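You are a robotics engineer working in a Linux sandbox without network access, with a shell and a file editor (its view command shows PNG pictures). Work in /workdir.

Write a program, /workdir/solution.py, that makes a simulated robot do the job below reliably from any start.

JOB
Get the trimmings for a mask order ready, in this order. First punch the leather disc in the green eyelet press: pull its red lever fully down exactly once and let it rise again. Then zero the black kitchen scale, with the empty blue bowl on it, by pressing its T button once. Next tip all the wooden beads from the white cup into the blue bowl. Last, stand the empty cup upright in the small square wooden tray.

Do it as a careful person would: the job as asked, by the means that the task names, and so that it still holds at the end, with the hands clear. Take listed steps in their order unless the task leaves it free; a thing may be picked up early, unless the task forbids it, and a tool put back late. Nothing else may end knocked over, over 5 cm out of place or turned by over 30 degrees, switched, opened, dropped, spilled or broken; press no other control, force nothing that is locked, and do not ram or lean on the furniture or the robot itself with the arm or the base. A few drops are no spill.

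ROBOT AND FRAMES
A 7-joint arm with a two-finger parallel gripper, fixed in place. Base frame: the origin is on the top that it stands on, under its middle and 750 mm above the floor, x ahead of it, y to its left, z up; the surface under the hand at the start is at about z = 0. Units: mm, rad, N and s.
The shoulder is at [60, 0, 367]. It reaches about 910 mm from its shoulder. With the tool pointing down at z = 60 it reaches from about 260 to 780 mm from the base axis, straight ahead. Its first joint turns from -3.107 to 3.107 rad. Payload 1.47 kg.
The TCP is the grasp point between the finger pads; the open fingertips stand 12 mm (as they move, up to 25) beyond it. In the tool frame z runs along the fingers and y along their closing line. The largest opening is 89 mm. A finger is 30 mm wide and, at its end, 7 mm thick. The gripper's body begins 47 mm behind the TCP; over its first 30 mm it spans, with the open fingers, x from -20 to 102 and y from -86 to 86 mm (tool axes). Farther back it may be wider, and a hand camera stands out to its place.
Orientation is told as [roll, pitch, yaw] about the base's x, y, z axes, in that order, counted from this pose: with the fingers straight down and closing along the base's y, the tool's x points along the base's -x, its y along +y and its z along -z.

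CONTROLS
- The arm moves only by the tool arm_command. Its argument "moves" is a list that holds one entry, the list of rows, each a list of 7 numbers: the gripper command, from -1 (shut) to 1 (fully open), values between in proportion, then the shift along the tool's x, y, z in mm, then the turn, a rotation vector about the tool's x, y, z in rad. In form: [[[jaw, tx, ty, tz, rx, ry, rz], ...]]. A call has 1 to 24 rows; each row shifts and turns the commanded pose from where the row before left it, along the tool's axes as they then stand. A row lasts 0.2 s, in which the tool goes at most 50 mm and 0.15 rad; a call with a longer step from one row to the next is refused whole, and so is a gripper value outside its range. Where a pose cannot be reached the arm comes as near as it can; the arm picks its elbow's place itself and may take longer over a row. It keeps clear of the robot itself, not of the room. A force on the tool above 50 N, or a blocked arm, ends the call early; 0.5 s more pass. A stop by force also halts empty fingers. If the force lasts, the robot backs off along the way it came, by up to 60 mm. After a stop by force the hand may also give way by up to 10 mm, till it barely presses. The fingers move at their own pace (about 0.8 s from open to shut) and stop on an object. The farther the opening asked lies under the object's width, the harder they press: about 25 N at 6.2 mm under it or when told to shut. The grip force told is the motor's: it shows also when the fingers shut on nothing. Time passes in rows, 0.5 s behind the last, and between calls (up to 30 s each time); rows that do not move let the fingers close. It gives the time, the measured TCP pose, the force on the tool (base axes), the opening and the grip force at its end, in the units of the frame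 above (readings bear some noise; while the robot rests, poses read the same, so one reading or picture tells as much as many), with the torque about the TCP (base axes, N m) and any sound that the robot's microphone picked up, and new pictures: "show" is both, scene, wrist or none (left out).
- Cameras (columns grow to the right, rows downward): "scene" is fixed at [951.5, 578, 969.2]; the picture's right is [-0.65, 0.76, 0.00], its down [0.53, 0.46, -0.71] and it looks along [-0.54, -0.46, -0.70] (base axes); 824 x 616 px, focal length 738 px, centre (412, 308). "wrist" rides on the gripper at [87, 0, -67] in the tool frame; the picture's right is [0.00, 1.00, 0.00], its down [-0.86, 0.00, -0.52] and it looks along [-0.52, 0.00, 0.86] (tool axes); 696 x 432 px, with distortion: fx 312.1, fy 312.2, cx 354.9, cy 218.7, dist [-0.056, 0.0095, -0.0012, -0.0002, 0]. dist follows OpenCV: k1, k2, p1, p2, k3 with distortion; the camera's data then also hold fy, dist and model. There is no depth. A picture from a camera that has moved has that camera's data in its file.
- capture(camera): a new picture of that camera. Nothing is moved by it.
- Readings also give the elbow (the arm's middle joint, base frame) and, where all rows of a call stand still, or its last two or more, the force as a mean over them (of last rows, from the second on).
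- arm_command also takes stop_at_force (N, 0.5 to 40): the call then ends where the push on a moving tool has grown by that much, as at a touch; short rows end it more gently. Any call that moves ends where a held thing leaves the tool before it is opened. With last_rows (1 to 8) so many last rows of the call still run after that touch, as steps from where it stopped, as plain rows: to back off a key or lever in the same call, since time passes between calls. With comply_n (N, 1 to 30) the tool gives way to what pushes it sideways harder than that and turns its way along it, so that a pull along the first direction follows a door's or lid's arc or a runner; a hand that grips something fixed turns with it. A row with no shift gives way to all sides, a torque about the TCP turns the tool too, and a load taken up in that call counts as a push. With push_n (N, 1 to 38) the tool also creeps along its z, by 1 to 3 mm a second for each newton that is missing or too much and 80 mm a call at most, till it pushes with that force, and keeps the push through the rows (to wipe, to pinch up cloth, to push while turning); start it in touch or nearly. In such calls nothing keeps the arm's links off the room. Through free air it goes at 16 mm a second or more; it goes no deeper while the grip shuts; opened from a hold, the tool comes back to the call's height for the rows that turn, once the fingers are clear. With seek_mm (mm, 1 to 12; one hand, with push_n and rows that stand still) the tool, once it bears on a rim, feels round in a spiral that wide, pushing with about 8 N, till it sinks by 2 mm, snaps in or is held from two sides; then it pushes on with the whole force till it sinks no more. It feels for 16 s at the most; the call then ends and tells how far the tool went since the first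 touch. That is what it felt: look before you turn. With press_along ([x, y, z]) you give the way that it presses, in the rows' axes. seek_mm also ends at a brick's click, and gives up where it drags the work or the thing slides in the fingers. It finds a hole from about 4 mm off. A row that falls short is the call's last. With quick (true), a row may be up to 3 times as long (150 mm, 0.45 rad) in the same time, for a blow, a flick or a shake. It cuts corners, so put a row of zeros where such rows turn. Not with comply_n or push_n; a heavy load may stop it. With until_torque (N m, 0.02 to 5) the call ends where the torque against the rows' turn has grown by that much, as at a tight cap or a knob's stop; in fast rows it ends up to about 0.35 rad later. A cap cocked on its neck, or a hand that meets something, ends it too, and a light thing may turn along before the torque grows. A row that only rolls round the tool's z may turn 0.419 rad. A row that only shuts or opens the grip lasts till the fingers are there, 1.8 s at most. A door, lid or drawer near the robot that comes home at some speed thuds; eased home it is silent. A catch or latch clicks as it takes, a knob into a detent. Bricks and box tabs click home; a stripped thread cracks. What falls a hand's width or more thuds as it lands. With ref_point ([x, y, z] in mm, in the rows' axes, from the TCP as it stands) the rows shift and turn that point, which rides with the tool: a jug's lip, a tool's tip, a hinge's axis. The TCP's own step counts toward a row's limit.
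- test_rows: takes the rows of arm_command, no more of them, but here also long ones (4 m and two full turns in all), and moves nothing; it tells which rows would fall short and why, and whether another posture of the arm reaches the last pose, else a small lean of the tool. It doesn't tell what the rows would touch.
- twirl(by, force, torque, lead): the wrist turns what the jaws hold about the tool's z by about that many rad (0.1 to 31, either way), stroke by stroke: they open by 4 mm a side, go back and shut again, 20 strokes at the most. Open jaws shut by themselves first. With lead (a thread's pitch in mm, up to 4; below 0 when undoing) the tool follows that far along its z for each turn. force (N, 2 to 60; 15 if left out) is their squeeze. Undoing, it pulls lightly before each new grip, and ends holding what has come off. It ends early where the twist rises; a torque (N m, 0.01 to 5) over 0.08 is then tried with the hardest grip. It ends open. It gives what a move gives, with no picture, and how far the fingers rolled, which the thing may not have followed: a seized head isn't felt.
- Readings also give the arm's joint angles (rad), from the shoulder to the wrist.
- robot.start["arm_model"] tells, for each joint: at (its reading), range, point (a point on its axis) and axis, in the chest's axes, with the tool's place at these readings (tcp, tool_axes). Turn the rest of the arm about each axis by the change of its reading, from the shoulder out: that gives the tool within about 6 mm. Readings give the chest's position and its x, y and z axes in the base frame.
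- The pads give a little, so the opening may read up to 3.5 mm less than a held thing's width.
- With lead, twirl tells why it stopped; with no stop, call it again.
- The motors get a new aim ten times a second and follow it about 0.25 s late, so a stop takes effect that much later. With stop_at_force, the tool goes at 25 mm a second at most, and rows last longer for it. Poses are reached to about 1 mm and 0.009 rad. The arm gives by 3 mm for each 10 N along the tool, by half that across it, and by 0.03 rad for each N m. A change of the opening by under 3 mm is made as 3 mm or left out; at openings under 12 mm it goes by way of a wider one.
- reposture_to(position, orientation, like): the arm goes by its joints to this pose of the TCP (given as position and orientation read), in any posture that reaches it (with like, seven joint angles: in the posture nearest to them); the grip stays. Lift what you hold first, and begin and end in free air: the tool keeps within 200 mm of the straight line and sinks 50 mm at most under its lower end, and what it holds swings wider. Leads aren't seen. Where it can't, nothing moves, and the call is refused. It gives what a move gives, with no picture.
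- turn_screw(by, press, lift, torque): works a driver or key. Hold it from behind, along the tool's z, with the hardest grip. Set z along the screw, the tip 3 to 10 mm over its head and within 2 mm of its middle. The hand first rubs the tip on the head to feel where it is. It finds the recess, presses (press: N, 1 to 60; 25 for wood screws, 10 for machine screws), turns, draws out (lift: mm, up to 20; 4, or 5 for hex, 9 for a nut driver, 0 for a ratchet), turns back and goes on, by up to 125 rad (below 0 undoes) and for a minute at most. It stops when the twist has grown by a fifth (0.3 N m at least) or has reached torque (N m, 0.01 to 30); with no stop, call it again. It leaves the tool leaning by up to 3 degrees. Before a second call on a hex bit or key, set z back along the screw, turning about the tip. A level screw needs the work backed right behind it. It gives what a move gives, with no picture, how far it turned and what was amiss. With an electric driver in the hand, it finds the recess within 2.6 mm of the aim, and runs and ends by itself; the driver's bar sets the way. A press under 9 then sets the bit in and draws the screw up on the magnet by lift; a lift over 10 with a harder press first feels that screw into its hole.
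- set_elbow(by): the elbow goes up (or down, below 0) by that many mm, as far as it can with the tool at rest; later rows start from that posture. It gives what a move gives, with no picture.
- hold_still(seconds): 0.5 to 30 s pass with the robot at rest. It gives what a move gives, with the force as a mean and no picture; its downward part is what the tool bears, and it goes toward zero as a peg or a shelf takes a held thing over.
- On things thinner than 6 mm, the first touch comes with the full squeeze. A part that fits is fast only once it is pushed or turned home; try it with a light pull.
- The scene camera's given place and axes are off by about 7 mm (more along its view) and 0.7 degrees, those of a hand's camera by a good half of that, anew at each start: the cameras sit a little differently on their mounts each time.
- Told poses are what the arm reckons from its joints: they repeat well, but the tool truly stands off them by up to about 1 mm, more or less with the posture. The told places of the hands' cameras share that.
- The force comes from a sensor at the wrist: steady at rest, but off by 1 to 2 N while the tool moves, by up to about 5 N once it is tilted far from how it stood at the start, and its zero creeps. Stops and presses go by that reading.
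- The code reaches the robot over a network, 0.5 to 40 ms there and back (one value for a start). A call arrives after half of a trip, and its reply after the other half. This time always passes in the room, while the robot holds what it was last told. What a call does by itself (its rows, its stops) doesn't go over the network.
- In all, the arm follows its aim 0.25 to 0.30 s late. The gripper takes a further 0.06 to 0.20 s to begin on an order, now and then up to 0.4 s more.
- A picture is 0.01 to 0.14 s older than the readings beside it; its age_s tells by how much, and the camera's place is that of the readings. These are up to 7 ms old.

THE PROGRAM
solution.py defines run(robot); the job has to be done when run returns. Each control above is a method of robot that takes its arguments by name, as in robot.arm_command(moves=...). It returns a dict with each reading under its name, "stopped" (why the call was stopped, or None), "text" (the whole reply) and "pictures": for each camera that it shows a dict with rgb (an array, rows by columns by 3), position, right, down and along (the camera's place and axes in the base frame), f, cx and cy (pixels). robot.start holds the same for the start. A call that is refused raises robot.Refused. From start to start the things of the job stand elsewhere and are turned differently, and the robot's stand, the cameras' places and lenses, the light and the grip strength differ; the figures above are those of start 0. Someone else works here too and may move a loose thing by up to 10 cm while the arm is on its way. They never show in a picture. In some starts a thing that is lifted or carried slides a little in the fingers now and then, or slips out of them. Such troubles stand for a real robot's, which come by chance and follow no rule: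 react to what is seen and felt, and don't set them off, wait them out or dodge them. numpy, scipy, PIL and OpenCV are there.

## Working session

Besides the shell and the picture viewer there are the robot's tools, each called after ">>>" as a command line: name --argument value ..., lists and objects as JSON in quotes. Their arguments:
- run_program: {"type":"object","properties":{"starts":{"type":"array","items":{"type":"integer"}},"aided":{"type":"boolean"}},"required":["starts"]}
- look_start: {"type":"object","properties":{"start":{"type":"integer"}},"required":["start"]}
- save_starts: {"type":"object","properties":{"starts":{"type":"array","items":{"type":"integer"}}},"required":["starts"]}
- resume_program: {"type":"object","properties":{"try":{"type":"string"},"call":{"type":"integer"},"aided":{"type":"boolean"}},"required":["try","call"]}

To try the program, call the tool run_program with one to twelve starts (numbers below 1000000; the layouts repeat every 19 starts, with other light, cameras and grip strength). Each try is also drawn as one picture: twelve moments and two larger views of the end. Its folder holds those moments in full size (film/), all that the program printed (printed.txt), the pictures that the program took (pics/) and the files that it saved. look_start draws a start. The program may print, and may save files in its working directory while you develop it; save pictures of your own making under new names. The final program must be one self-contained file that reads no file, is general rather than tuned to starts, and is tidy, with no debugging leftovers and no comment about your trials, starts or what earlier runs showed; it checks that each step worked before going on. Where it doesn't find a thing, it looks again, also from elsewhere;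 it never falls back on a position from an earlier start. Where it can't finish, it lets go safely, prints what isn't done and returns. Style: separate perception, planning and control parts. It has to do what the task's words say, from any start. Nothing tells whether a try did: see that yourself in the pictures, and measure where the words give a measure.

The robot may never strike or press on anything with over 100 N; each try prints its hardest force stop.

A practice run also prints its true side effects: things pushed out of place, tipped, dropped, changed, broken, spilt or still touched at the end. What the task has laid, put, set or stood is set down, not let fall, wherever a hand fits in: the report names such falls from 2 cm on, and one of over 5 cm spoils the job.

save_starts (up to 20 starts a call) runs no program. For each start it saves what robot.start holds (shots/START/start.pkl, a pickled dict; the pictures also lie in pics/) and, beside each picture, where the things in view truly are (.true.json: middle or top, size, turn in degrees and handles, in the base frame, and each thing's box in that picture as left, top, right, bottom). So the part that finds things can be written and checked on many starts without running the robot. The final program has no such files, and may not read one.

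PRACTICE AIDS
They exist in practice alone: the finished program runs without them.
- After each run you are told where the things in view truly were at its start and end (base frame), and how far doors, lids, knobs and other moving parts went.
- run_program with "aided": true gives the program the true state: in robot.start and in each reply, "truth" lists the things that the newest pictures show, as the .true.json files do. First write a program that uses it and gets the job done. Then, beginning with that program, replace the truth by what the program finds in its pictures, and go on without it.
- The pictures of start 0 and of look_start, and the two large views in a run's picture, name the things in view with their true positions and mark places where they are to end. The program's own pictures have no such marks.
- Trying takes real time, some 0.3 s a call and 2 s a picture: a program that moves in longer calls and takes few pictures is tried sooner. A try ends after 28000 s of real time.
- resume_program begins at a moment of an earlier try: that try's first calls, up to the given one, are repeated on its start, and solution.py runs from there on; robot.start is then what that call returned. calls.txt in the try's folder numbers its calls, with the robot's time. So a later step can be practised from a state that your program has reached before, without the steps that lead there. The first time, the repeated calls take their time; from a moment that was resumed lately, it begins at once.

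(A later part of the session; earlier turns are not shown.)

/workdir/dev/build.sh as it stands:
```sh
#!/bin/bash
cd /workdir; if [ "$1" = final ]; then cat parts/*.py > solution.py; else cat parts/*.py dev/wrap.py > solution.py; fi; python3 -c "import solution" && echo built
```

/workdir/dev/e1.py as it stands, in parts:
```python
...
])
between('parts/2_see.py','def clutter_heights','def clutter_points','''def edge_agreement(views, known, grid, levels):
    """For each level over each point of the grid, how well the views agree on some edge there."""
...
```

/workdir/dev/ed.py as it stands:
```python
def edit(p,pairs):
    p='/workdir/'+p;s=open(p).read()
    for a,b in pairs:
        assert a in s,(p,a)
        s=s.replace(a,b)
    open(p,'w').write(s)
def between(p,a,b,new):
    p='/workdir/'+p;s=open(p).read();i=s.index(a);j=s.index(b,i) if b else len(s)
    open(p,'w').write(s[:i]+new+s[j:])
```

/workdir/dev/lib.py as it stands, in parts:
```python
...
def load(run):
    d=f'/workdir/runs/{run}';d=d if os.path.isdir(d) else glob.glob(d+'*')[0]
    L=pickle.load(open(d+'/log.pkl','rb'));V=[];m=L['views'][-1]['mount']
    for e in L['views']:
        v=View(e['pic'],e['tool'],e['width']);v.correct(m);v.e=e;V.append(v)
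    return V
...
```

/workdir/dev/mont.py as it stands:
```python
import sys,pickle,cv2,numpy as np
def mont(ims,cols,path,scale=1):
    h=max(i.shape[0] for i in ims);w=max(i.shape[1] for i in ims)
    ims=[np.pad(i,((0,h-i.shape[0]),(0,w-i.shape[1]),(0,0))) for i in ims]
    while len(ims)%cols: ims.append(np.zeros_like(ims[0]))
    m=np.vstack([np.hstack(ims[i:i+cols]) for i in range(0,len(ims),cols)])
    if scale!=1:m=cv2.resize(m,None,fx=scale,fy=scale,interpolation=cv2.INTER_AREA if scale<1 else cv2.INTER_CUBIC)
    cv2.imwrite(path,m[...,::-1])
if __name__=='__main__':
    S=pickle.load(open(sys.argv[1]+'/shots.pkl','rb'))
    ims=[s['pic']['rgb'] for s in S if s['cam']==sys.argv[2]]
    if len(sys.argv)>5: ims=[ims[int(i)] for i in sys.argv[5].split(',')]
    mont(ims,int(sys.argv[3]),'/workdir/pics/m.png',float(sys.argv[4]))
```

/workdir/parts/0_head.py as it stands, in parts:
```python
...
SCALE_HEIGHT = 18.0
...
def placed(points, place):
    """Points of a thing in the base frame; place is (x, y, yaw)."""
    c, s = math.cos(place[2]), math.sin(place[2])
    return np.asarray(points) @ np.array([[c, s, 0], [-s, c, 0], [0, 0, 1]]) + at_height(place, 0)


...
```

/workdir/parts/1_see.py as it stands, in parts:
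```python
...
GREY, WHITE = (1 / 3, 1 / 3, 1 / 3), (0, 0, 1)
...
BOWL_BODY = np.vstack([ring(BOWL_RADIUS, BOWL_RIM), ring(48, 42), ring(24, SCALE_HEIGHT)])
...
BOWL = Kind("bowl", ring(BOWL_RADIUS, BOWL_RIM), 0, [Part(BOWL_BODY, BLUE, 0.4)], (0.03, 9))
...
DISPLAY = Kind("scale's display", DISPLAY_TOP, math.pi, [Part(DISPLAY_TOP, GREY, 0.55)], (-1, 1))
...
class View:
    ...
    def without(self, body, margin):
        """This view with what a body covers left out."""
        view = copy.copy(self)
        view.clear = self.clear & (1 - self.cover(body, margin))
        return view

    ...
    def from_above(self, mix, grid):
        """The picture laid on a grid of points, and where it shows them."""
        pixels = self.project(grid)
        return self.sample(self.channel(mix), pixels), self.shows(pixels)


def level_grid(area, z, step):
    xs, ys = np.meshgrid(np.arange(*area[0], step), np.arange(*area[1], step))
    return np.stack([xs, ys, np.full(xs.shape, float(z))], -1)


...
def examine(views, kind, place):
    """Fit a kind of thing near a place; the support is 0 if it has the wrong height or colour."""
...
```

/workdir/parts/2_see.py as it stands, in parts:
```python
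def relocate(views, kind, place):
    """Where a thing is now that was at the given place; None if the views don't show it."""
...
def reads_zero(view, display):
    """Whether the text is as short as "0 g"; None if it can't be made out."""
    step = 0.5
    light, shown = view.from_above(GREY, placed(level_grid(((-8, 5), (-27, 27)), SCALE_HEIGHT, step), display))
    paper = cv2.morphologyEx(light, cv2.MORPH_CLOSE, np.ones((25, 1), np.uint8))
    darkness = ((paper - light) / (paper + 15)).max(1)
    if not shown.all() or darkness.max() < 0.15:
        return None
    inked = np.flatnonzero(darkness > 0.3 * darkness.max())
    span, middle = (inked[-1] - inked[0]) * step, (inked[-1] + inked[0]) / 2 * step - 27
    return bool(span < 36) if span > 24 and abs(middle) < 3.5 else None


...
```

View /workdir/pics/m.png

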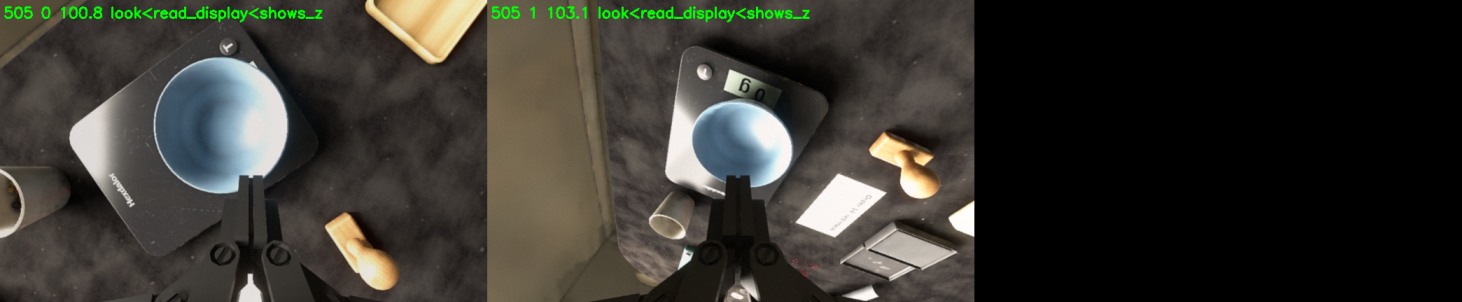

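```bash
cd /workdir; cat dev/res.py dev/sum.py dev/ends.py dev/wrap.py dev/t13.py; cat runs/039*/printed.txt; cat runs/039*/events.txt
```

```text
"""res.py run viewindex  : prints a _run preamble restoring the state at that view"""
import sys,pickle,numpy as np
e=pickle.load(open(f'/workdir/runs/{sys.argv[1]}/log.pkl','rb'));v=e['views'][int(sys.argv[2])]
N={'press':'PRESS','bowl':'BOWL','cup':'CUP','tray':'TRAY',"scale's display":'DISPLAY'}
print('def _setup(robot):\n    job=Job(robot);job.arm.mount=np.array(%s)'%np.round(v['mount'],3).tolist())
print('    job.places={%s}'%','.join(f'{N[k]}:np.array({np.round(p,4).tolist()})' for k,p in v['places'].items()))
print('    job.arm.opening=%s'%(0 if v['hold'] or v['width']<5 else round(v['width'])))
if v['hold']:print('    job.hold=Hold(np.array(%s),%s)'%(np.round(v['hold'][0],2).tolist(),v['hold'][1]))
print('    return job')
import sys,glob,re,os
for d in sorted(glob.glob(f'/workdir/runs/{sys.argv[1]}_start*'),key=lambda d:int(d.split('start')[1])):
    s=int(d.split('start')[1])
    if not os.path.exists(d+'/events.txt'):print(s,'no events');continue
    L=open(d+'/events.txt').read().replace('np.float64','').split('\n');g=lambda k:[l.strip() for l in L if k in l]
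    H=[re.findall(r'-?\d+\.\d*',l)[:3] for l in g('  hold (')];H=[[float(x) for x in h] for h in H]
    grips=[re.findall(r'-?\d+\.\d*',l)[:3] for l in g('grip plan')]
    pl=[re.search(r'plan (\S+).*?\(\(?(-?[\d.]+)',l) for l in g('  plan ') if 'None' not in l[-6:]]
    print(s,f'L{s%19}','views',len(g('  view')),'grip',*['/'.join(x) for x in grips],'maxcost',max([float(m[2]) for m in pl if m]or[0]),'zero',*[l.split()[-1] for l in g('reads_zero')],'T',*['-' if 'None' in l else '+' for l in g('  button')],'beads',*[l.split()[-1][0] for l in g('  beads')],'nohold',len(g('hold None')),'last',H and H[-1],*g('SETBACK'),*[l[:5] for l in g('ELBOW')],*[l[:70] for l in g('REFUSED')],*g('Traceback'),*[l[-40:] for l in g('  move') if 'STOP' in l and 'stop_at' not in l])
import sys,glob;sys.path.insert(0,'/workdir/dev')
from mont import mont
from PIL import Image;import numpy as np,cv2
ims=[]
for d in sorted(glob.glob(f'/workdir/runs/{sys.argv[1]}_start*'),key=lambda d:int(d.split('start')[1])):
    im=np.array(Image.open(d+'/film.png').convert('RGB'))[680:1000,130:590].copy();cv2.putText(im,d.split('start')[1],(5,25),0,.8,(0,255,0),2);ims.append(im)
mont(ims,4,'/workdir/pics/m.png',.85)


# ---- development wrapper (not part of the final program) ----
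import pickle as _pk, sys as _sys, traceback as _tb, time as _tm
_LOG=[];_EV=[];_run=run
np.set_printoptions(precision=2,suppress=True,linewidth=170)
def _say(*a):_EV.append(' '.join(str(x) for x in a))
def _who():
    f=_sys._getframe(2);n=[]
    while f and f.f_code.co_name not in('run','_run'):
        if f.f_code.co_name[0]!='_':n.append(f.f_code.co_name)
        f=f.f_back
    return '<'.join(n)
_view=Arm.view
def _v(self,reply):
    v=_view(self,reply);_LOG.append(dict(pic=reply['pictures']['wrist'],tool=self.pose,width=self.width,mount=self.mount,truth=reply.get('truth'),who=_who(),t=self.reading['time_s'],hold=tuple(_J[0].hold) if _J[0].hold else None,places={k.name:p for k,p in _J[0].places.items()}))
    _say('  view',len(_LOG)-1,_LOG[-1]['who']);return v
Arm.view=_v
_move=Arm.move
def _m(self,poses,pace,**o):
    r=_move(self,poses,pace,**o);_say('  move',_who(),'t',self.reading['time_s'],'p',self.pose[0],'q',self.joints,'F',self.reading['ft_force'],'w',self.width,o or '',('STOP '+r) if r else '',self.reading.get('sound') or '');return r
Arm.move=_m
_rp=Arm.reposture
def _rp2(self,pose,q):
    t=self.reading['time_s'];r=None
    try:r=_rp(self,pose,q);return r
    finally:_say('  repost',('' if r else 'REFUSED %s'%q),'dt',round(self.reading['time_s']-t,1),'p',self.pose[0],'q',self.joints,'dq',round(np.abs(self.joints-q).max(),2))
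Arm.reposture=_rp2
_re=Arm.raise_elbow
def _re2(self):
    q=self.joints;_re(self);_say('  ELBOW',q,'->',self.joints,self.reading['stopped'])
Arm.raise_elbow=_re2
_rz=reads_zero
def reads_zero(*a):
    r=_rz(*a);_say('  reads_zero',r);return r
_bc=beads_in_cup
def beads_in_cup(*a):
    r=_bc(*a);_say('  beads',r);return r
_fb=find_button
def find_button(*a):
    r=_fb(*a);_say('  button',r);return r
_lu=lever_is_up
def lever_is_up(*a):
    r=_lu(*a);_say('  lever_up',r);return r
_note=Job.note
def _n(self,kind,place):
    _note(self,kind,place);_say('  note',kind.name,self.places[kind])
Job.note=_n
_mh=measure_hold
def measure_hold(view,hold):
    h=_mh(view,hold);_say('  hold',None if h is None else (lean(0,h.tilt)@h.rim,round(h.tilt/DEG,1)));return h
_rk=Planner.ranked
def _r(plans):
    o=_rk(plans)
    if 'plan_grip' not in _who():_say('  plan',_who(),len(o),'of',len(plans),(round(o[0].cost,2),np.array(o[0].choice or 0 if np.ndim(o[0].choice)==0 else o[0].choice)/DEG,o[0].posture,o[0].end) if o else None)
    return o
Planner.ranked=staticmethod(_r)
_pg=plan_grip
def plan_grip(*a):
    t=_tm.process_time();p=_pg(*a);_say('  grip plan',None if p is None else (round(p.cost,2),np.array(p.choice)/DEG,p.posture,p.end),round(_tm.process_time()-t,1));return p
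_J=[];_ji=Job.__init__
def _i(self,robot):_ji(self,robot);_J.append(self)
Job.__init__=_i
_si=Setback.__init__
def _s(self,*a):_si(self,*a);_say('SETBACK',*a)
Setback.__init__=_s
def run(robot):
    try:_run(robot)
    except Exception:_say(_tb.format_exc());print(_tb.format_exc()[-600:])
    _pk.dump(dict(views=_LOG,clutter=_J[0].clutter),open('log.pkl','wb'));open('events.txt','w').write('\n'.join(_EV)+'\n')
from t4 import *
ims=[]
for a in sys.argv[1:]:
    r,idx=a.split(':');V=load(r)
    for i in map(int,idx.split(',')):
        v=V[i];im=np.ascontiguousarray(v.rgb.astype(np.uint8));cv2.putText(im,f"{r[9:]} {i} {v.e['t']} {v.e['who'][5:30]}",(5,25),0,.7,(0,255,0),2)
        if v.e['hold']:
            h=Hold(*v.e['hold']);h=measure_hold(v,h) or h
            for p in v.project(held_points(CUP_BODY,h,v.tool)):cv2.circle(im,tuple(int(x) for x in p),1,(255,0,0),-1)
        ims.append(im)
mont(ims,3,'/workdir/pics/m.png',.7)
None
  view 0 look<look<read_display<shows_zero
  note bowl [689.47 114.41  -0.  ]
  plan from_here<from_here<shows_zero 5 of 6 ((0.16), (0.0), None, array([ 0.1 ,  0.8 , -0.08,  1.3 ,  0.33,  1.05,  0.3
  move go<shows_zero t 103.1 p [719.5  72.2 189.4] q [ 0.09  0.8  -0.07  1.3   0.32  1.05  0.35] F [0.4, 0.8, 0.7] w 0.0
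  view 1 look<look<read_display<shows_zero
  note bowl [690.54 114.65   0.  ]
  reads_zero None
  plan from_here<from_here<rise 3 of 3 ((0.09), (0.0), None, array([ 0.07,  0.43, -0.09,  0.99,  0.27,  1.71,  0.5 ]))
  move go<rise t 106.4 p [638.5  62.7 499.4] q [ 0.06  0.45 -0.08  0.97  0.26  1.71  0.5 ] F [0.2, 0.5, 1.0] w 0.0   
  view 0 look<look<read_display<shows_zero
  note bowl [689.47 114.41  -0.  ]
  plan from_here<from_here<shows_zero 5 of 6 (np.float64(0.16), np.float64(0.0), None, array([ 0.1 ,  0.8 , -0.08,  1.3 ,  0.33,  1.05,  0.35]))
  move go<shows_zero t 103.1 p [719.5  72.2 189.4] q [ 0.09  0.8  -0.07  1.3   0.32  1.05  0.35] F [0.4, 0.8, 0.7] w 0.0   
  view 1 look<look<read_display<shows_zero
  note bowl [690.54 114.65   0.  ]
  reads_zero None
  plan from_here<from_here<rise 3 of 3 (np.float64(0.09), np.float64(0.0), None, array([ 0.07,  0.43, -0.09,  0.99,  0.27,  1.71,  0.5 ]))
  move go<rise t 106.4 p [638.5  62.7 499.4] q [ 0.06  0.45 -0.08  0.97  0.26  1.71  0.5 ] F [0.2, 0.5, 1.0] w 0.0   
```

```bash
cd /workdir; cat dev/t4.py | head -30; cat > /tmp/a.py <<'E'
import sys;sys.path.insert(0,'/workdir/dev')
from t4 import *
V=load('039_start505');v=V[1];P=v.e['places']
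b=np.array([690.54,114.65,0]);d=P["scale's display"]
w=v.without(placed(BOWL_BODY,b),4)
s=examine([w],DISPLAY,d);print(s,d)
light,shown=w.from_above(GREY,placed(level_grid(((-8,5),(-27,27)),SCALE_HEIGHT,.5),s.place))
print(shown.all(0).astype(int))
E
python3 /tmp/a.py
```

```text
from lib import *
K={k.name:k for k in(PRESS,BOWL,CUP,TRAY,DISPLAY)}
def why(P,q,way):
    ps,Rs=subdivide(way,30,.12);q=q[None].copy();worst=(0,0,0)
    for k,(p,R) in enumerate(zip(ps,Rs)):
        for _ in range(3):q,m=P.model.toward(q,p[None],R[None])
        c=P.crowding(q)[0]
        if c.max()>worst[0]:worst=(round(c.max(),2),int(c.argmax()),k)
        if m[0]>2 or c.max()>1:return f'fail {k}/{len(ps)} miss {m[0]:.1f} worst {worst} q {q[0]}'
    return f'ok worst {worst} q {q[0]}'
if __name__=='__main__':
    s=int(sys.argv[1]);st=start_of(s);M=ArmModel(st);T=truth_of(s)
    def obs(*but): return np.vstack([robot_points()]+[thing_points(K[n],T[n]) for n in T if n not in but])
    for tilt in (48,56):
      h=fresh_hold(tilt*DEG);P=Planner(M,obs('cup'),hand_balls(64,h));print(len(P.hand));b=T['bowl']
      for side,f,se in product((-1,1),(35,70),(85,110,135,160)):
        az=bearing(b)+side*np.array([f,se])*DEG
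        way=[pour_pose(h,b,az,0)]+pour_arc(h,b,az,0,132*DEG,12*DEG)
        q,_=M.postures(way[:1],(0,),(0,))
        print(tilt,side*f,side*se,why(P,q[0],way) if len(q) else 'noik')
Sighting(place=array([731.61,  88.93,   5.5 ]), support=np.float64(1.0)) [732.    88.55   5.49]
[0 0 0 0 0 0 1 1 1 1 1 1 1 1 1 1 1 1 1 1 1 1 1 1 1 1]
```

```bash
cd /workdir; cat dev/lib.py; cat > /tmp/e.py <<'E'
import sys;sys.path.insert(0,'/workdir/dev')
from ed import *
edit('parts/2_see.py',[('''    paper = cv2.morphologyEx(light, cv2.MORPH_CLOSE, np.ones((25, 1), np.uint8))
    darkness = ((paper - light) / (paper + 15)).max(1)
    if not shown.all() or darkness.max() < 0.15:
        return None
''','''    paper = cv2.morphologyEx(light, cv2.MORPH_CLOSE, np.ones((25, 1), np.uint8))
    whole_lines = shown.all(0)
    darkness = ((paper - light) / (paper + 15) * whole_lines).max(1)
    if whole_lines.mean() < 0.7 or darkness.max() < 0.15:
        return None
''')])
E
python3 /tmp/e.py; dev/build.sh
cat > /tmp/b.py <<'E'
import sys,glob,os;sys.path.insert(0,'/workdir/dev')
from t4 import *
from collections import Counter
C=Counter()
for d in sorted(glob.glob('/workdir/runs/03[05789]_start*')):
    if not os.path.exists(d+'/log.pkl'):continue
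    V=load(os.path.basename(d))
    for i,v in enumerate(V):
        who=v.e['who'];P=v.e['places']
        tag='after' if ('shows_zero' in who) else 'before' if ('sight_button' in who and 'seek' not in who) else None
        if not tag:continue
        b=relocate([v],BOWL,P['bowl']);b=P['bowl'] if b is None else b
        w=v.without(placed(BOWL_BODY,b),4)
        s=examine([w],DISPLAY,P["scale's display"])
        r=reads_zero(w,s.place) if s.support>.6 else 'nosup'
        C[tag,r]+=1
        if (tag,r) not in(('after',True),('before',False)):print(d[-12:],i,tag,r)
print(C)
E
python3 /tmp/b.py
```

```text
import sys,glob,pickle,json,time,os
sys.path.insert(0,'/workdir/dev')
src=''.join(open(f).read() for f in sorted(glob.glob('/workdir/parts/*.py')))
exec(compile(src,'parts','exec'))
from mont import mont
np.set_printoptions(precision=2,suppress=True,linewidth=170)
def rpy2R(o): return Rotation.from_euler('xyz',o).as_matrix()@TOOL_AT_ZERO
def start_of(s): return pickle.load(open(f'/workdir/shots/{s%19}/start.pkl','rb'))
def truth_of(s):
    T={t['name']:t for t in json.load(open(f'/workdir/shots/{s%19}/pics/000_scene.true.json'))['things']}
    l=T['press lever'];yaw=math.atan2(l['axis'][1],l['axis'][0])-math.pi/2
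    b=np.array(T['kitchen scale tare button']['centre']);d=b-placed(BUTTON,[0,0,yaw])
    return {'press':np.r_[l['pivot'][:2],yaw],'bowl':np.r_[T['sorting bowl']['centre'][:2],0],'cup':np.r_[T['bead cup']['centre'][:2],0],
      'tray':np.r_[T['wooden tray']['top'][:2],T['wooden tray']['yaw']*DEG],"scale's display":np.r_[d[:2],yaw]}
def err(kind,place,T):
    if place is None:return None
    e=place-T[kind.name];e[2]=((e[2]+kind.period/2)%kind.period-kind.period/2)/DEG if kind.period else 0
    return np.round(e,1)
def load(run):
    d=f'/workdir/runs/{run}';d=d if os.path.isdir(d) else glob.glob(d+'*')[0]
    L=pickle.load(open(d+'/log.pkl','rb'));V=[];m=L['views'][-1]['mount']
    for e in L['views']:
        v=View(e['pic'],e['tool'],e['width']);v.correct(m);v.e=e;V.append(v)
    return V
def show(V,idx,cols=3,scale=.62):
    ims=[]
    for i in idx:
        im=np.ascontiguousarray(V[i].rgb.astype(np.uint8));cv2.putText(im,str(i),(5,25),0,.9,(0,255,0),2);ims.append(im)
    mont(ims,cols,'/workdir/pics/m.png',scale)
built
030_start500 10 before nosup
030_start505 12 after nosup
037_start552 12 after None
037_start552 13 after nosup
038_start552 0 after None
039_start505 0 after nosup
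Counter({('before', False): 73, ('after', True): 37, ('after', 'nosup'): 3, ('after', None): 2, ('before', 'nosup'): 1})
```

```bash
cd /workdir; dev/build.sh final; awk 'length>120' solution.py | wc -l; python3 - <<'E'
import re,ast
s=open('solution.py').read()
print([s[:m.start()].count('\n') for m in re.finditer(r'\n{4,}',s)])
t=ast.parse(s)
names=[]
for n in ast.walk(t):
    if isinstance(n,(ast.FunctionDef,ast.ClassDef)):names.append(n.name)
for n in t.body:
    if isinstance(n,ast.Assign):
        for x in ast.walk(n.targets[0]):
            if isinstance(x,ast.Name):names.append(x.id)
print([n for n in names if len(re.findall(r'\b'+n+r'\b',s))<2])
print(len(s.split('\n')),len(s))
E
python3 -m pyflakes solution.py 2>&1 | head; dev/build.sh
```

```text
built
0
[482]
['run']
1717 79413
python3.13: No module named pyflakes
built
```

>>> run_program --starts '[600,601,602,603,604,605,606,607,608,609,610,611]'

```text
start 600: the program ran to its end; ended at 182 s after 103 calls; force stops 0; side effects: none; picture: runs/040_start600/film.png
truly, at the start (base frame, mm): press lever middle [386.0, 392.0, 224.0], turned to -0.0 degrees (shut 0.0, open 65.0); kitchen scale tare button middle [771.0, 126.0, 19.0], slid to -0.0 (shut 0.0, open 2.0); bead cup middle [586.0, 308.0, 30.0], turned 153.0 degrees; sorting bowl middle [659.0, 161.0, 41.0], turned 45.0 degrees; wooden tray top [870.0, -74.0, 4.0], turned -27.0 degrees
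truly, at the end (base frame, mm): press lever middle [386.0, 392.0, 224.0], turned to -0.0 degrees (shut 0.0, open 65.0); kitchen scale tare button middle [771.0, 126.0, 19.0], slid to -0.0 (shut 0.0, open 2.0); bead cup middle [860.0, -74.0, 34.0], turned 132.0 degrees; sorting bowl middle [659.0, 161.0, 41.0], turned 45.0 degrees; wooden tray top [870.0, -74.0, 4.0], turned -27.0 degrees
truly, parts that move: press lever turns from 0 (shut) to 65 (open) degrees: -0 at the start, -0 to 65 on the way, -0 at the end; kitchen scale tare button slides from 0 (shut) to 2 (open) mm: -0 at the start, -0 to 1.4 on the way, -0 at the end; press ram slides from 0 (shut) to 24 (open) mm: -0 at the start, -0 to 23.5 on the way, -0 at the end; roll of sticky tape turns from 0 (shut) to 360 (open) degrees: 0 at the start, 0 to 0 on the way, 0 at the end; zero key slides from 0 (shut) to 2 (open) mm: -0 at the start, -0 to -0 on the way, -0 at the end; count key slides from 0 (shut) to 2 (open) mm: -0 at the start, -0 to -0 on the way, -0 at the end

start 601: the program ran to its end; ended at 351 s after 203 calls; force stops 0; side effects: bead cup was dropped, not set down; picture: runs/040_start601/film.png
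truly, at the start (base frame, mm): press lever middle [500.0, 254.0, 224.0], turned to -0.0 degrees (shut 0.0, open 65.0); kitchen scale tare button middle [585.0, -206.0, 19.0], slid to -0.0 (shut 0.0, open 2.0); bead cup middle [456.0, 146.0, 30.0], turned -26.0 degrees; sorting bowl middle [530.0, -102.0, 41.0], turned 0.0 degrees; wooden tray top [344.0, -400.0, 4.0], turned 153.0 degrees
truly, at the end (base frame, mm): press lever middle [500.0, 254.0, 224.0], turned to -0.0 degrees (shut 0.0, open 65.0); kitchen scale tare button middle [585.0, -206.0, 19.0], slid to -0.0 (shut 0.0, open 2.0); sorting bowl middle [530.0, -102.0, 41.0], turned 0.0 degrees; wooden tray top [344.0, -400.0, 4.0], turned 153.0 degrees
truly, parts that move: press lever turns from 0 (shut) to 65 (open) degrees: -0 at the start, -0 to 65 on the way, -0 at the end; kitchen scale tare button slides from 0 (shut) to 2 (open) mm: -0 at the start, -0 to 1.4 on the way, -0 at the end; press ram slides from 0 (shut) to 24 (open) mm: -0 at the start, -0 to 23.5 on the way, -0 at the end; roll of sticky tape turns from 0 (shut) to 360 (open) degrees: 0 at the start, 0 to 0 on the way, 0 at the end; zero key slides from 0 (shut) to 2 (open) mm: -0 at the start, -0 to -0 on the way, -0 at the end; count key slides from 0 (shut) to 2 (open) mm: -0 at the start, -0 to -0 on the way, -0 at the end
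Trying again: the held thing left the tool; the commanded pose is now the measured one.
Stopped: found no cup. Not done: stand the cup in the tray.

start 602: the program ran to its end; ended at 198 s after 112 calls; force stops 0; side effects: none; picture: runs/040_start602/film.png
truly, at the start (base frame, mm): press lever middle [500.0, 254.0, 224.0], turned to -0.0 degrees (shut 0.0, open 65.0); kitchen scale tare button middle [585.0, -206.0, 19.0], slid to -0.0 (shut 0.0, open 2.0); bead cup middle [419.0, 196.0, 30.0], turned -52.0 degrees; sorting bowl middle [530.0, -102.0, 41.0], turned 0.0 degrees; wooden tray top [620.0, -317.0, 4.0], turned -43.0 degrees
truly, at the end (base frame, mm): press lever middle [500.0, 254.0, 224.0], turned to -0.0 degrees (shut 0.0, open 65.0); kitchen scale tare button middle [585.0, -206.0, 19.0], slid to -0.0 (shut 0.0, open 2.0); bead cup middle [602.0, -321.0, 34.0], turned -105.0 degrees; sorting bowl middle [530.0, -102.0, 41.0], turned 0.0 degrees; wooden tray top [619.0, -316.0, 4.0], turned -43.0 degrees
truly, parts that move: press lever turns from 0 (shut) to 65 (open) degrees: -0 at the start, -0 to 65 on the way, -0 at the end; kitchen scale tare button slides from 0 (shut) to 2 (open) mm: -0 at the start, -0 to 1.5 on the way, -0 at the end; press ram slides from 0 (shut) to 24 (open) mm: -0 at the start, -0 to 23.5 on the way, -0 at the end; roll of sticky tape turns from 0 (shut) to 360 (open) degrees: 0 at the start, 0 to 0 on the way, 0 at the end; zero key slides from 0 (shut) to 2 (open) mm: -0 at the start, -0 to -0 on the way, -0 at the end; count key slides from 0 (shut) to 2 (open) mm: -0 at the start, -0 to -0 on the way, -0 at the end

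start 603: the program ran to its end; ended at 193 s after 108 calls; force stops 0; side effects: bead bowl was pushed out of place; picture: runs/040_start603/film.png
truly, at the start (base frame, mm): press lever middle [500.0, 254.0, 224.0], turned to -0.0 degrees (shut 0.0, open 65.0); kitchen scale tare button middle [585.0, -206.0, 19.0], slid to -0.0 (shut 0.0, open 2.0); bead cup middle [569.0, 131.0, 30.0], turned -52.0 degrees; sorting bowl middle [530.0, -102.0, 41.0], turned 0.0 degrees; wooden tray top [596.0, -439.0, 4.0], turned -178.0 degrees
truly, at the end (base frame, mm): press lever middle [500.0, 254.0, 224.0], turned to -0.0 degrees (shut 0.0, open 65.0); kitchen scale tare button middle [585.0, -206.0, 19.0], slid to -0.0 (shut 0.0, open 2.0); bead cup middle [591.0, -430.0, 34.0], turned 172.0 degrees; sorting bowl middle [508.0, -167.0, 41.0], turned 12.0 degrees; wooden tray top [595.0, -434.0, 4.0], turned -178.0 degrees
truly, parts that move: press lever turns from 0 (shut) to 65 (open) degrees: -0 at the start, -0 to 65 on the way, -0 at the end; kitchen scale tare button slides from 0 (shut) to 2 (open) mm: -0 at the start, -0 to 1.6 on the way, -0 at the end; press ram slides from 0 (shut) to 24 (open) mm: -0 at the start, -0 to 23.5 on the way, -0 at the end; roll of sticky tape turns from 0 (shut) to 360 (open) degrees: 0 at the start, 0 to 0 on the way, 0 at the end; zero key slides from 0 (shut) to 2 (open) mm: -0 at the start, -0 to -0 on the way, -0 at the end; count key slides from 0 (shut) to 2 (open) mm: -0 at the start, -0 to -0 on the way, -0 at the end

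start 604: the program ran to its end; ended at 196 s after 105 calls; force stops 0; side effects: none; picture: runs/040_start604/film.png
truly, at the start (base frame, mm): press lever middle [386.0, 392.0, 224.0], turned to -0.0 degrees (shut 0.0, open 65.0); kitchen scale tare button middle [771.0, 127.0, 19.0], slid to -0.0 (shut 0.0, open 2.0); bead cup middle [506.0, 343.0, 30.0], turned 7.0 degrees; sorting bowl middle [659.0, 161.0, 41.0], turned 45.0 degrees; wooden tray top [680.0, -223.0, 4.0], turned 112.0 degrees
truly, at the end (base frame, mm): press lever middle [386.0, 392.0, 224.0], turned to -0.0 degrees (shut 0.0, open 65.0); kitchen scale tare button middle [771.0, 127.0, 19.0], slid to -0.0 (shut 0.0, open 2.0); bead cup middle [678.0, -222.0, 34.0], turned -43.0 degrees; sorting bowl middle [659.0, 161.0, 41.0], turned 45.0 degrees; wooden tray top [680.0, -223.0, 4.0], turned 112.0 degrees
truly, parts that move: press lever turns from 0 (shut) to 65 (open) degrees: -0 at the start, -0 to 65 on the way, -0 at the end; kitchen scale tare button slides from 0 (shut) to 2 (open) mm: -0 at the start, -0 to 1.4 on the way, -0 at the end; press ram slides from 0 (shut) to 24 (open) mm: -0 at the start, -0 to 23.5 on the way, -0 at the end; roll of sticky tape turns from 0 (shut) to 360 (open) degrees: 0 at the start, 0 to 0 on the way, 0 at the end; zero key slides from 0 (shut) to 2 (open) mm: -0 at the start, -0 to -0 on the way, -0 at the end; count key slides from 0 (shut) to 2 (open) mm: -0 at the start, -0 to -0 on the way, -0 at the end

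start 605: the program ran to its end; ended at 176 s after 103 calls; force stops 0; side effects: none; picture: runs/040_start605/film.png
truly, at the start (base frame, mm): press lever middle [386.0, 392.0, 224.0], turned to -0.0 degrees (shut 0.0, open 65.0); kitchen scale tare button middle [771.0, 126.0, 19.0], slid to -0.0 (shut 0.0, open 2.0); bead cup middle [482.0, 206.0, 30.0], turned 93.0 degrees; sorting bowl middle [659.0, 161.0, 41.0], turned 45.0 degrees; wooden tray top [743.0, -182.0, 4.0], turned -77.0 degrees
truly, at the end (base frame, mm): press lever middle [386.0, 392.0, 224.0], turned to -0.0 degrees (shut 0.0, open 65.0); kitchen scale tare button middle [771.0, 126.0, 19.0], slid to -0.0 (shut 0.0, open 2.0); bead cup middle [742.0, -182.0, 34.0], turned 48.0 degrees; sorting bowl middle [659.0, 161.0, 41.0], turned 45.0 degrees; wooden tray top [743.0, -182.0, 4.0], turned -77.0 degrees
truly, parts that move: press lever turns from 0 (shut) to 65 (open) degrees: -0 at the start, -0 to 65 on the way, -0 at the end; kitchen scale tare button slides from 0 (shut) to 2 (open) mm: -0 at the start, -0 to 1.4 on the way, -0 at the end; press ram slides from 0 (shut) to 24 (open) mm: -0 at the start, -0 to 23.5 on the way, -0 at the end; roll of sticky tape turns from 0 (shut) to 360 (open) degrees: 0 at the start, 0 to 0 on the way, 0 at the end; zero key slides from 0 (shut) to 2 (open) mm: -0 at the start, -0 to -0 on the way, -0 at the end; count key slides from 0 (shut) to 2 (open) mm: -0 at the start, -0 to -0 on the way, -0 at the end

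start 606: the program ran to its end; ended at 190 s after 112 calls; force stops 0; side effects: none; picture: runs/040_start606/film.png
truly, at the start (base frame, mm): press lever middle [500.0, 254.0, 224.0], turned to -0.0 degrees (shut 0.0, open 65.0); kitchen scale tare button middle [585.0, -206.0, 19.0], slid to -0.0 (shut 0.0, open 2.0); bead cup middle [421.0, 280.0, 30.0], turned 90.0 degrees; sorting bowl middle [530.0, -102.0, 41.0], turned 0.0 degrees; wooden tray top [385.0, -400.0, 4.0], turned 171.0 degrees
truly, at the end (base frame, mm): press lever middle [500.0, 254.0, 224.0], turned to -0.0 degrees (shut 0.0, open 65.0); kitchen scale tare button middle [585.0, -206.0, 19.0], slid to -0.0 (shut 0.0, open 2.0); bead cup middle [381.0, -398.0, 34.0], turned -21.0 degrees; sorting bowl middle [530.0, -102.0, 41.0], turned 0.0 degrees; wooden tray top [385.0, -400.0, 4.0], turned 171.0 degrees
truly, parts that move: press lever turns from 0 (shut) to 65 (open) degrees: -0 at the start, -0 to 65 on the way, -0 at the end; kitchen scale tare button slides from 0 (shut) to 2 (open) mm: -0 at the start, -0 to 1.5 on the way, -0 at the end; press ram slides from 0 (shut) to 24 (open) mm: -0 at the start, -0 to 23.5 on the way, -0 at the end; roll of sticky tape turns from 0 (shut) to 360 (open) degrees: 0 at the start, 0 to 0 on the way, 0 at the end; zero key slides from 0 (shut) to 2 (open) mm: -0 at the start, -0 to -0 on the way, -0 at the end; count key slides from 0 (shut) to 2 (open) mm: -0 at the start, -0 to -0 on the way, -0 at the end

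start 607: the program ran to its end; ended at 194 s after 107 calls; force stops 0; side effects: none; picture: runs/040_start607/film.png
truly, at the start (base frame, mm): press lever middle [386.0, 392.0, 224.0], turned to -0.0 degrees (shut 0.0, open 65.0); kitchen scale tare button middle [771.0, 126.0, 19.0], slid to -0.0 (shut 0.0, open 2.0); bead cup middle [276.0, 307.0, 30.0], turned 55.0 degrees; sorting bowl middle [659.0, 161.0, 41.0], turned 45.0 degrees; wooden tray top [630.0, -313.0, 4.0], turned -101.0 degrees
truly, at the end (base frame, mm): press lever middle [386.0, 392.0, 224.0], turned to -0.0 degrees (shut 0.0, open 65.0); kitchen scale tare button middle [771.0, 126.0, 19.0], slid to -0.0 (shut 0.0, open 2.0); bead cup middle [623.0, -317.0, 34.0], turned -58.0 degrees; sorting bowl middle [659.0, 161.0, 41.0], turned 45.0 degrees; wooden tray top [630.0, -313.0, 4.0], turned -101.0 degrees
truly, parts that move: press lever turns from 0 (shut) to 65 (open) degrees: -0 at the start, -0 to 65 on the way, -0 at the end; kitchen scale tare button slides from 0 (shut) to 2 (open) mm: -0 at the start, -0 to 1.5 on the way, -0 at the end; press ram slides from 0 (shut) to 24 (open) mm: -0 at the start, -0 to 23.5 on the way, -0 at the end; roll of sticky tape turns from 0 (shut) to 360 (open) degrees: 0 at the start, 0 to 0 on the way, 0 at the end; zero key slides from 0 (shut) to 2 (open) mm: -0 at the start, -0 to -0 on the way, -0 at the end; count key slides from 0 (shut) to 2 (open) mm: -0 at the start, -0 to -0 on the way, -0 at the end

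start 608: the program ran to its end; ended at 283 s after 172 calls; force stops 0; side effects: none; picture: runs/040_start608/film.png
truly, at the start (base frame, mm): press lever middle [386.0, 321.0, 224.0], turned to -0.0 degrees (shut 0.0, open 65.0); kitchen scale tare button middle [771.0, 56.0, 19.0], slid to -0.0 (shut 0.0, open 2.0); bead cup middle [346.0, 195.0, 30.0], turned 11.0 degrees; sorting bowl middle [659.0, 91.0, 41.0], turned 45.0 degrees; wooden tray top [699.0, -192.0, 4.0], turned -32.0 degrees
truly, at the end (base frame, mm): press lever middle [386.0, 321.0, 224.0], turned to -0.0 degrees (shut 0.0, open 65.0); kitchen scale tare button middle [771.0, 56.0, 19.0], slid to -0.0 (shut 0.0, open 2.0); bead cup middle [698.0, -193.0, 34.0], turned -16.0 degrees; sorting bowl middle [659.0, 91.0, 41.0], turned 45.0 degrees; wooden tray top [699.0, -192.0, 4.0], turned -32.0 degrees
truly, parts that move: press lever turns from 0 (shut) to 65 (open) degrees: -0 at the start, -0 to 65 on the way, -0 at the end; kitchen scale tare button slides from 0 (shut) to 2 (open) mm: -0 at the start, -0 to 1.5 on the way, -0 at the end; press ram slides from 0 (shut) to 24 (open) mm: -0 at the start, -0 to 23.5 on the way, -0 at the end; roll of sticky tape turns from 0 (shut) to 360 (open) degrees: 0 at the start, 0 to 0 on the way, 0 at the end; zero key slides from 0 (shut) to 2 (open) mm: -0 at the start, -0 to -0 on the way, -0 at the end; count key slides from 0 (shut) to 2 (open) mm: -0 at the start, -0 to -0 on the way, -0 at the end
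Trying again: the bowl is not where it was.

start 609: the program ran to its end; ended at 260 s after 161 calls; force stops 0; side effects: none; picture: runs/040_start609/film.png
truly, at the start (base frame, mm): press lever middle [500.0, 254.0, 224.0], turned to -0.0 degrees (shut 0.0, open 65.0); kitchen scale tare button middle [585.0, -206.0, 19.0], slid to -0.0 (shut 0.0, open 2.0); bead cup middle [376.0, 144.0, 30.0], turned 159.0 degrees; sorting bowl middle [530.0, -102.0, 41.0], turned 0.0 degrees; wooden tray top [618.0, -364.0, 4.0], turned -114.0 degrees
truly, at the end (base frame, mm): press lever middle [500.0, 254.0, 224.0], turned to -0.0 degrees (shut 0.0, open 65.0); kitchen scale tare button middle [585.0, -206.0, 19.0], slid to -0.0 (shut 0.0, open 2.0); bead cup middle [613.0, -365.0, 34.0], turned 75.0 degrees; sorting bowl middle [530.0, -102.0, 41.0], turned 0.0 degrees; wooden tray top [618.0, -364.0, 4.0], turned -114.0 degrees
truly, parts that move: press lever turns from 0 (shut) to 65 (open) degrees: -0 at the start, -0 to 65 on the way, -0 at the end; kitchen scale tare button slides from 0 (shut) to 2 (open) mm: -0 at the start, -0 to 1.5 on the way, -0 at the end; press ram slides from 0 (shut) to 24 (open) mm: -0 at the start, -0 to 23.5 on the way, -0 at the end; roll of sticky tape turns from 0 (shut) to 360 (open) degrees: 0 at the start, 0 to 0 on the way, 0 at the end; zero key slides from 0 (shut) to 2 (open) mm: -0 at the start, -0 to -0 on the way, -0 at the end; count key slides from 0 (shut) to 2 (open) mm: -0 at the start, -0 to -0 on the way, -0 at the end
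Trying again: stopped in row 5: the held thing left the tool; the commanded pose is now the measured one.

start 610: the program ran to its end; ended at 184 s after 103 calls; force stops 0; side effects: none; picture: runs/040_start610/film.png
truly, at the start (base frame, mm): press lever middle [386.0, 392.0, 224.0], turned to -0.0 degrees (shut 0.0, open 65.0); kitchen scale tare button middle [771.0, 126.0, 19.0], slid to -0.0 (shut 0.0, open 2.0); bead cup middle [350.0, 227.0, 30.0], turned -84.0 degrees; sorting bowl middle [659.0, 161.0, 41.0], turned 45.0 degrees; wooden tray top [827.0, -40.0, 4.0], turned 46.0 degrees
truly, at the end (base frame, mm): press lever middle [386.0, 392.0, 224.0], turned to -0.0 degrees (shut 0.0, open 65.0); kitchen scale tare button middle [771.0, 126.0, 19.0], slid to -0.0 (shut 0.0, open 2.0); bead cup middle [828.0, -38.0, 34.0], turned -177.0 degrees; sorting bowl middle [659.0, 161.0, 41.0], turned 45.0 degrees; wooden tray top [827.0, -40.0, 4.0], turned 46.0 degrees
truly, parts that move: press lever turns from 0 (shut) to 65 (open) degrees: -0 at the start, -0 to 65 on the way, -0 at the end; kitchen scale tare button slides from 0 (shut) to 2 (open) mm: -0 at the start, -0 to 1.4 on the way, -0 at the end; press ram slides from 0 (shut) to 24 (open) mm: -0 at the start, -0 to 23.5 on the way, -0 at the end; roll of sticky tape turns from 0 (shut) to 360 (open) degrees: 0 at the start, 0 to 0 on the way, 0 at the end; zero key slides from 0 (shut) to 2 (open) mm: -0 at the start, -0 to -0 on the way, -0 at the end; count key slides from 0 (shut) to 2 (open) mm: -0 at the start, -0 to -0 on the way, -0 at the end

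start 611: the program ran to its end; ended at 199 s after 111 calls; force stops 0; side effects: none; picture: runs/040_start611/film.png
truly, at the start (base frame, mm): press lever middle [500.0, 254.0, 224.0], turned to -0.0 degrees (shut 0.0, open 65.0); kitchen scale tare button middle [585.0, -206.0, 19.0], slid to -0.0 (shut 0.0, open 2.0); bead cup middle [551.0, 107.0, 30.0], turned -65.0 degrees; sorting bowl middle [530.0, -102.0, 41.0], turned 0.0 degrees; wooden tray top [610.0, -428.0, 4.0], turned 152.0 degrees
truly, at the end (base frame, mm): press lever middle [500.0, 254.0, 224.0], turned to -0.0 degrees (shut 0.0, open 65.0); kitchen scale tare button middle [585.0, -206.0, 19.0], slid to -0.0 (shut 0.0, open 2.0); bead cup middle [608.0, -428.0, 34.0], turned -178.0 degrees; sorting bowl middle [530.0, -102.0, 41.0], turned 0.0 degrees; wooden tray top [610.0, -428.0, 4.0], turned 152.0 degrees
truly, parts that move: press lever turns from 0 (shut) to 65 (open) degrees: -0 at the start, -0 to 65 on the way, -0 at the end; kitchen scale tare button slides from 0 (shut) to 2 (open) mm: -0 at the start, -0 to 1.6 on the way, -0 at the end; press ram slides from 0 (shut) to 24 (open) mm: -0 at the start, -0 to 23.5 on the way, -0 at the end; roll of sticky tape turns from 0 (shut) to 360 (open) degrees: 0 at the start, 0 to 0 on the way, 0 at the end; zero key slides from 0 (shut) to 2 (open) mm: -0 at the start, -0 to -0 on the way, -0 at the end; count key slides from 0 (shut) to 2 (open) mm: -0 at the start, -0 to -0 on the way, -0 at the end
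```

```bash
cd /workdir; python3 dev/sum.py 040; echo; grep -n "" runs/040_start601/events.txt | sed 's/np.float64//g' | awk '/take_cup/{f=1} f' | grep -v "  plan \|repost" | cut -c1-230 | head -90
```

```text
600 L11 views 28 grip 1.0/45./56. maxcost 1.36 zero True T + + beads F nohold 0 last [7.01, -0.34, 32.77]
601 L12 views 53 grip 0.38/135./56. maxcost 3.5 zero True T + + beads F F nohold 6 last [9.81, -1.46, 48.02] SETBACK the held thing left the tool; the commanded pose is now the measured one SETBACK found no cup ELBOW repost REFUSED [ 0.65 -0.   -0.    1.71  0.    1.   -0.  ] dt 1.5 p [5
602 L13 views 28 grip 0.45/75./48. maxcost 3.62 zero True T + + beads F nohold 0 last [15.82, -0.9, 45.39]
603 L14 views 29 grip 0.34/135./56. maxcost 0.93 zero None T + + beads F nohold 0 last [11.32, -4.47, 31.36]
604 L15 views 28 grip 0.49/90./56. maxcost 0.88 zero True T + + beads F nohold 0 last [2.9, -1.78, 27.68]
605 L16 views 28 grip 0.48/105./56. maxcost 0.94 zero True T + + beads F nohold 0 last [3.49, -1.55, 26.87]
606 L17 views 28 grip 1.11/0./48. maxcost 2.93 zero True T + + beads F nohold 0 last [4.36, -1.04, 28.1]
607 L18 views 28 grip 0.5/150./56. maxcost 2.94 zero True T + + beads F nohold 0 last [8.31, 0.06, 38.49]
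608 L0 views 48 grip 0.53/120./56. 0.54/120./56. maxcost 3.62 zero True T + + beads F nohold 0 last [4.36, -1.21, 31.59] SETBACK the bowl is not where it was
609 L1 views 42 grip 0.5/120./56. 0.24/60./48. maxcost 0.91 zero True T + + beads F nohold 0 last [3.81, -0.26, 28.1] SETBACK stopped in row 5: the held thing left the tool; the commanded pose is now the measured one ELBOW e commanded pose is now the measured one
610 L2 views 28 grip 0.49/150./56. maxcost 1.03 zero True T + + beads F nohold 0 last [1.98, -1.25, 29.03]
611 L3 views 28 grip 0.48/135./56. maxcost 1.19 zero True T + + beads F nohold 0 last [2.01, 0.28, 29.68] ELBOW

77:  move go<rise<take_cup<pour<with_cup<tip_beads t 110.9 p [ 452.9 -254.   498.3] q [-0.53 -0.18 -0.24  1.84  0.43  1.34 -1.33] F [0.1, 0.4, -0.2] w 0.0   
80:  move go<enter<take_cup<pour<with_cup<tip_beads t 118.0 p [454.6 144.1 101.6] q [-0.63  0.95  0.73  1.84  0.12  1.24 -2.36] F [0.5, 0.6, -0.1] w 80.7   
81:  view 13 look<look<close_on_cup<take_cup<pour<with_cup<tip_beads
82:  note cup [459.37 144.32   0.  ]
83:  move go<close_on_cup<take_cup<pour<with_cup<tip_beads t 119.3 p [458.  142.2  75.8] q [-0.6   1.01  0.7   1.8   0.09  1.22 -2.37] F [0.3, 0.3, -0.3] w 80.7   
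84:  view 14 look<look<close_on_cup<take_cup<pour<with_cup<tip_beads
85:  note cup [459.36 144.31   0.  ]
86:  move go<close_on_cup<take_cup<pour<with_cup<tip_beads t 120.3 p [457.9 142.2  76. ] q [-0.6   1.01  0.7   1.8   0.09  1.22 -2.37] F [0.6, 0.2, -0.3] w 80.7   
87:  move touch<close_on_cup<take_cup<pour<with_cup<tip_beads t 122.9 p [457.9 142.4  31.7] q [-0.56  1.12  0.66  1.75  0.06  1.17 -2.39] F [0.5, 0.3, -0.2] w 80.7 {'stop_at_force': 8}  
88:  view 15 look<close_on_cup<take_cup<pour<with_cup<tip_beads
89:  hold (array([-0.08, -2.3 , 27.85]), (56.0))
91:  move go<approach_bowl<pour<with_cup<tip_beads t 127.2 p [454.7 142.5 152.1] q [-0.68  0.85  0.8   1.87  0.15  1.31 -2.33] F [-0.3, 0.2, -0.9] w 60.7   
92:  view 16 look<look<check_grip<approach_bowl<pour<with_cup<tip_beads
93:  hold (array([ 1.93, -1.52, 29.46]), (56.0))
94:  move go<approach_bowl<pour<with_cup<tip_beads t 131.5 p [ 511.3 -146.   152.3] q [-1.26  0.7   0.65  1.98  0.57  1.05 -2.33] F [0.1, 0.6, -0.6] w 59.6   
95:  view 17 look<look<check_grip<approach_bowl<pour<with_cup<tip_beads
96:  hold (array([ 5.59, -1.42, 31.93]), (56.0))
97:  move go<aim_at_bowl<approach_bowl<pour<with_cup<tip_beads t 132.3 p [ 510.9 -151.4  138.7] q [-1.25  0.74  0.63  1.96  0.56  1.04 -2.34] F [0.3, 0.3, -0.9] w 59.6   
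98:  move go<tip<aim_at_bowl<approach_bowl<pour<with_cup<tip_beads t 136.1 p [ 510.6 -166.4  147.1] q [-0.83  0.38  0.43  2.16  0.05  0.68 -1.83] F [-0.1, 0.3, -1.0] w 58.5   
99:  view 18 look<look<tip<aim_at_bowl<approach_bowl<pour<with_cup<tip_beads
100:  hold (array([ 9.19, -1.65, 37.93]), (56.0))
101:  note bowl [ 530.74 -103.93    0.  ]
102:  move go<tip<aim_at_bowl<approach_bowl<pour<with_cup<tip_beads t 138.2 p [ 512.5 -169.2  115.9] q [-0.55  0.41  0.21  2.19 -0.36  0.56 -1.4 ] F [0.1, 0.0, -0.6] w 58.5   
103:  view 19 look<look<tip<aim_at_bowl<approach_bowl<pour<with_cup<tip_beads
104:  hold (array([ 9.31, -1.85, 38.28]), (56.0))
105:  note bowl [ 531.51 -103.44    0.  ]
106:  move go<tip<empty_cup<pour<with_cup<tip_beads t 145.2 p [ 517.3 -149.4  124.5] q [-0.01  0.53 -0.02  2.05 -0.94  1.   -0.67] F [0.1, 0.1, -0.7] w 58.5   
107:  view 20 look<look<tip<empty_cup<pour<with_cup<tip_beads
108:  hold (array([ 9.22, -2.14, 36.83]), (56.0))
109:  move go<tip<empty_cup<pour<with_cup<tip_beads t 150.2 p [ 522.9 -122.4  134.9] q [ 0.23  0.76 -0.06  1.85 -1.01  1.41 -0.51] F [-0.1, -0.1, -0.5] w 58.5   
110:  view 21 look<look<tip<empty_cup<pour<with_cup<tip_beads
111:  hold (array([ 7.58, -2.13, 36.87]), (56.0))
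112:  move go<tip<empty_cup<pour<with_cup<tip_beads t 158.9 p [ 512.6 -169.3  145.6] q [-0.82  0.39  0.41  2.15  0.04  0.68 -1.82] F [0.0, -0.1, -0.5] w 58.5   
113:  view 22 look<look<tip<empty_cup<pour<with_cup<tip_beads
114:  hold (array([ 9.38, -1.87, 37.61]), (56.0))
115:  beads False
116:  move go<pour<with_cup<tip_beads t 163.1 p [ 511.8 -153.3  132.2] q [-1.25  0.76  0.63  1.96  0.55  1.02 -2.34] F [0.4, 0.2, -0.5] w 58.5   
118:  ELBOW [-1.25  0.76  0.63  1.96  0.55  1.02 -2.34] -> [-0.96  0.67  0.31  1.93  0.77  1.14 -2.48] None
120:  view 23 look<look<carry_to<stand<with_cup<stand_cup
121:  hold (array([ 7.14, -1.69, 36.18]), (56.0))
122:  beads False
125:  move go<rise<take_posture<enter<carry_to<stand<with_cup<stand_cup t 167.6 p [ 511.4 -153.7  499.3] q [-1.04  0.18  0.32  1.58  0.83  1.8  -1.95] F [0.5, -0.1, -0.5] w 58.5   
132:  move go<enter<carry_to<stand<with_cup<stand_cup t 179.6 p [ 490.1 -295.8  144.3] q [-0.31  0.9   0.03  1.42 -0.73  1.57  2.53] F [0.2, 0.1, -0.5] w 55.5   
133:  view 24 look<look<stand<with_cup<stand_cup
134:  hold (array([ 8.2 , -1.  , 48.05]), (56.0))
136:  move go<rise<take_posture<look_around<seek<stand<with_cup<stand_cup t 182.8 p [ 445.8 -265.5  500.3] q [-0.21  0.39 -0.    1.25 -0.8   2.11  2.1 ] F [0.1, 0.3, -0.6] w 55.5   
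141:  view 25 look<look<look_around<seek<stand<with_cup<stand_cup
142:  hold (array([ 7.88, -1.31, 48.88]), (56.0))
144:  view 26 look<look<look_around<seek<stand<with_cup<stand_cup
145:  hold (array([ 9.81, -1.46, 48.02]), (56.0))
147:  view 27 look<look<look_around<seek<stand<with_cup<stand_cup
148:  hold None
149:  note tray [ 346.56 -397.6     1.08]
151:  move go<carry_to<stand<with_cup<stand_cup t 202.9 p [ 423.3 -233.4  131. ] q [-2.18 -1.05  2.03  2.28  0.01  0.68  1.92] F [-0.2, 0.0, -0.4] w 53.6   
152:  view 28 look<look<stand<with_cup<stand_cup
153:  hold None
155:  move go<rise<take_posture<look_around<seek<stand<with_cup<stand_cup t 205.9 p [ 422.5 -233.2  499.1] q [-1.77 -0.76  1.22  1.97 -0.26  1.29  1.45] F [-0.2, -0.2, -0.4] w 52.9   
162:  view 29 look<look<look_around<seek<stand<with_cup<stand_cup
163:  hold None
165:  view 30 look<look<look_around<seek<stand<with_cup<stand_cup
166:  hold None
168:  view 31 look<look<look_around<seek<stand<with_cup<stand_cup
169:  hold None
170:  note tray [ 346.36 -397.89    1.09]
172:  move go<carry_to<stand<with_cup<stand_cup t 231.3 p [ 419.9 -237.4  132.2] q [-2.2  -1.03  2.04  2.29 -0.04  0.67  1.96] F [-0.4, 0.1, -0.4] w 52.5   
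173:  view 32 look<look<stand<with_cup<stand_cup
174:  hold None
176:  move go<rise<take_posture<look_around<seek<stand<with_cup<stand_cup t 235.1 p [ 419.4 -239.4  499.7] q [-1.76 -0.74  1.21  1.98 -0.29  1.28  1.46] F [-0.1, 0.1, -0.7] w 52.2   
181:SETBACK the held thing left the tool; the commanded pose is now the measured one
185:  view 33 look<look<look_around<with_cup<stand_cup
187:  view 34 look<look<look_around<with_cup<stand_cup
189:  view 35 look<look<look_around<with_cup<stand_cup
194:  view 36 look<look<look_around<with_cup<stand_cup
200:  view 37 look<look<look_around<with_cup<stand_cup
203:  view 38 look<look<look_around<with_cup<stand_cup
205:  view 39 look<look<look_around<with_cup<stand_cup
208:  view 40 look<look<look_around<with_cup<stand_cup
210:  view 41 look<look<look_around<with_cup<stand_cup
213:  view 42 look<look<look_around<with_cup<stand_cup
214:  note bowl [ 528.98 -101.75    0.  ]
215:  note tray [ 343.73 -398.5     1.09]
219:  view 43 look<look<look_around<seek<take_stock<with_cup<stand_cup
221:  view 44 look<look<look_around<seek<take_stock<with_cup<stand_cup
223:  view 45 look<look<look_around<seek<take_stock<with_cup<stand_cup
228:  view 46 look<look<look_around<seek<take_stock<with_cup<stand_cup
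234:  view 47 look<look<look_around<seek<take_stock<with_cup<stand_cup
237:  view 48 look<look<look_around<seek<take_stock<with_cup<stand_cup
239:  view 49 look<look<look_around<seek<take_stock<with_cup<stand_cup
242:  view 50 look<look<look_around<seek<take_stock<with_cup<stand_cup
244:  view 51 look<look<look_around<seek<take_stock<with_cup<stand_cup
```

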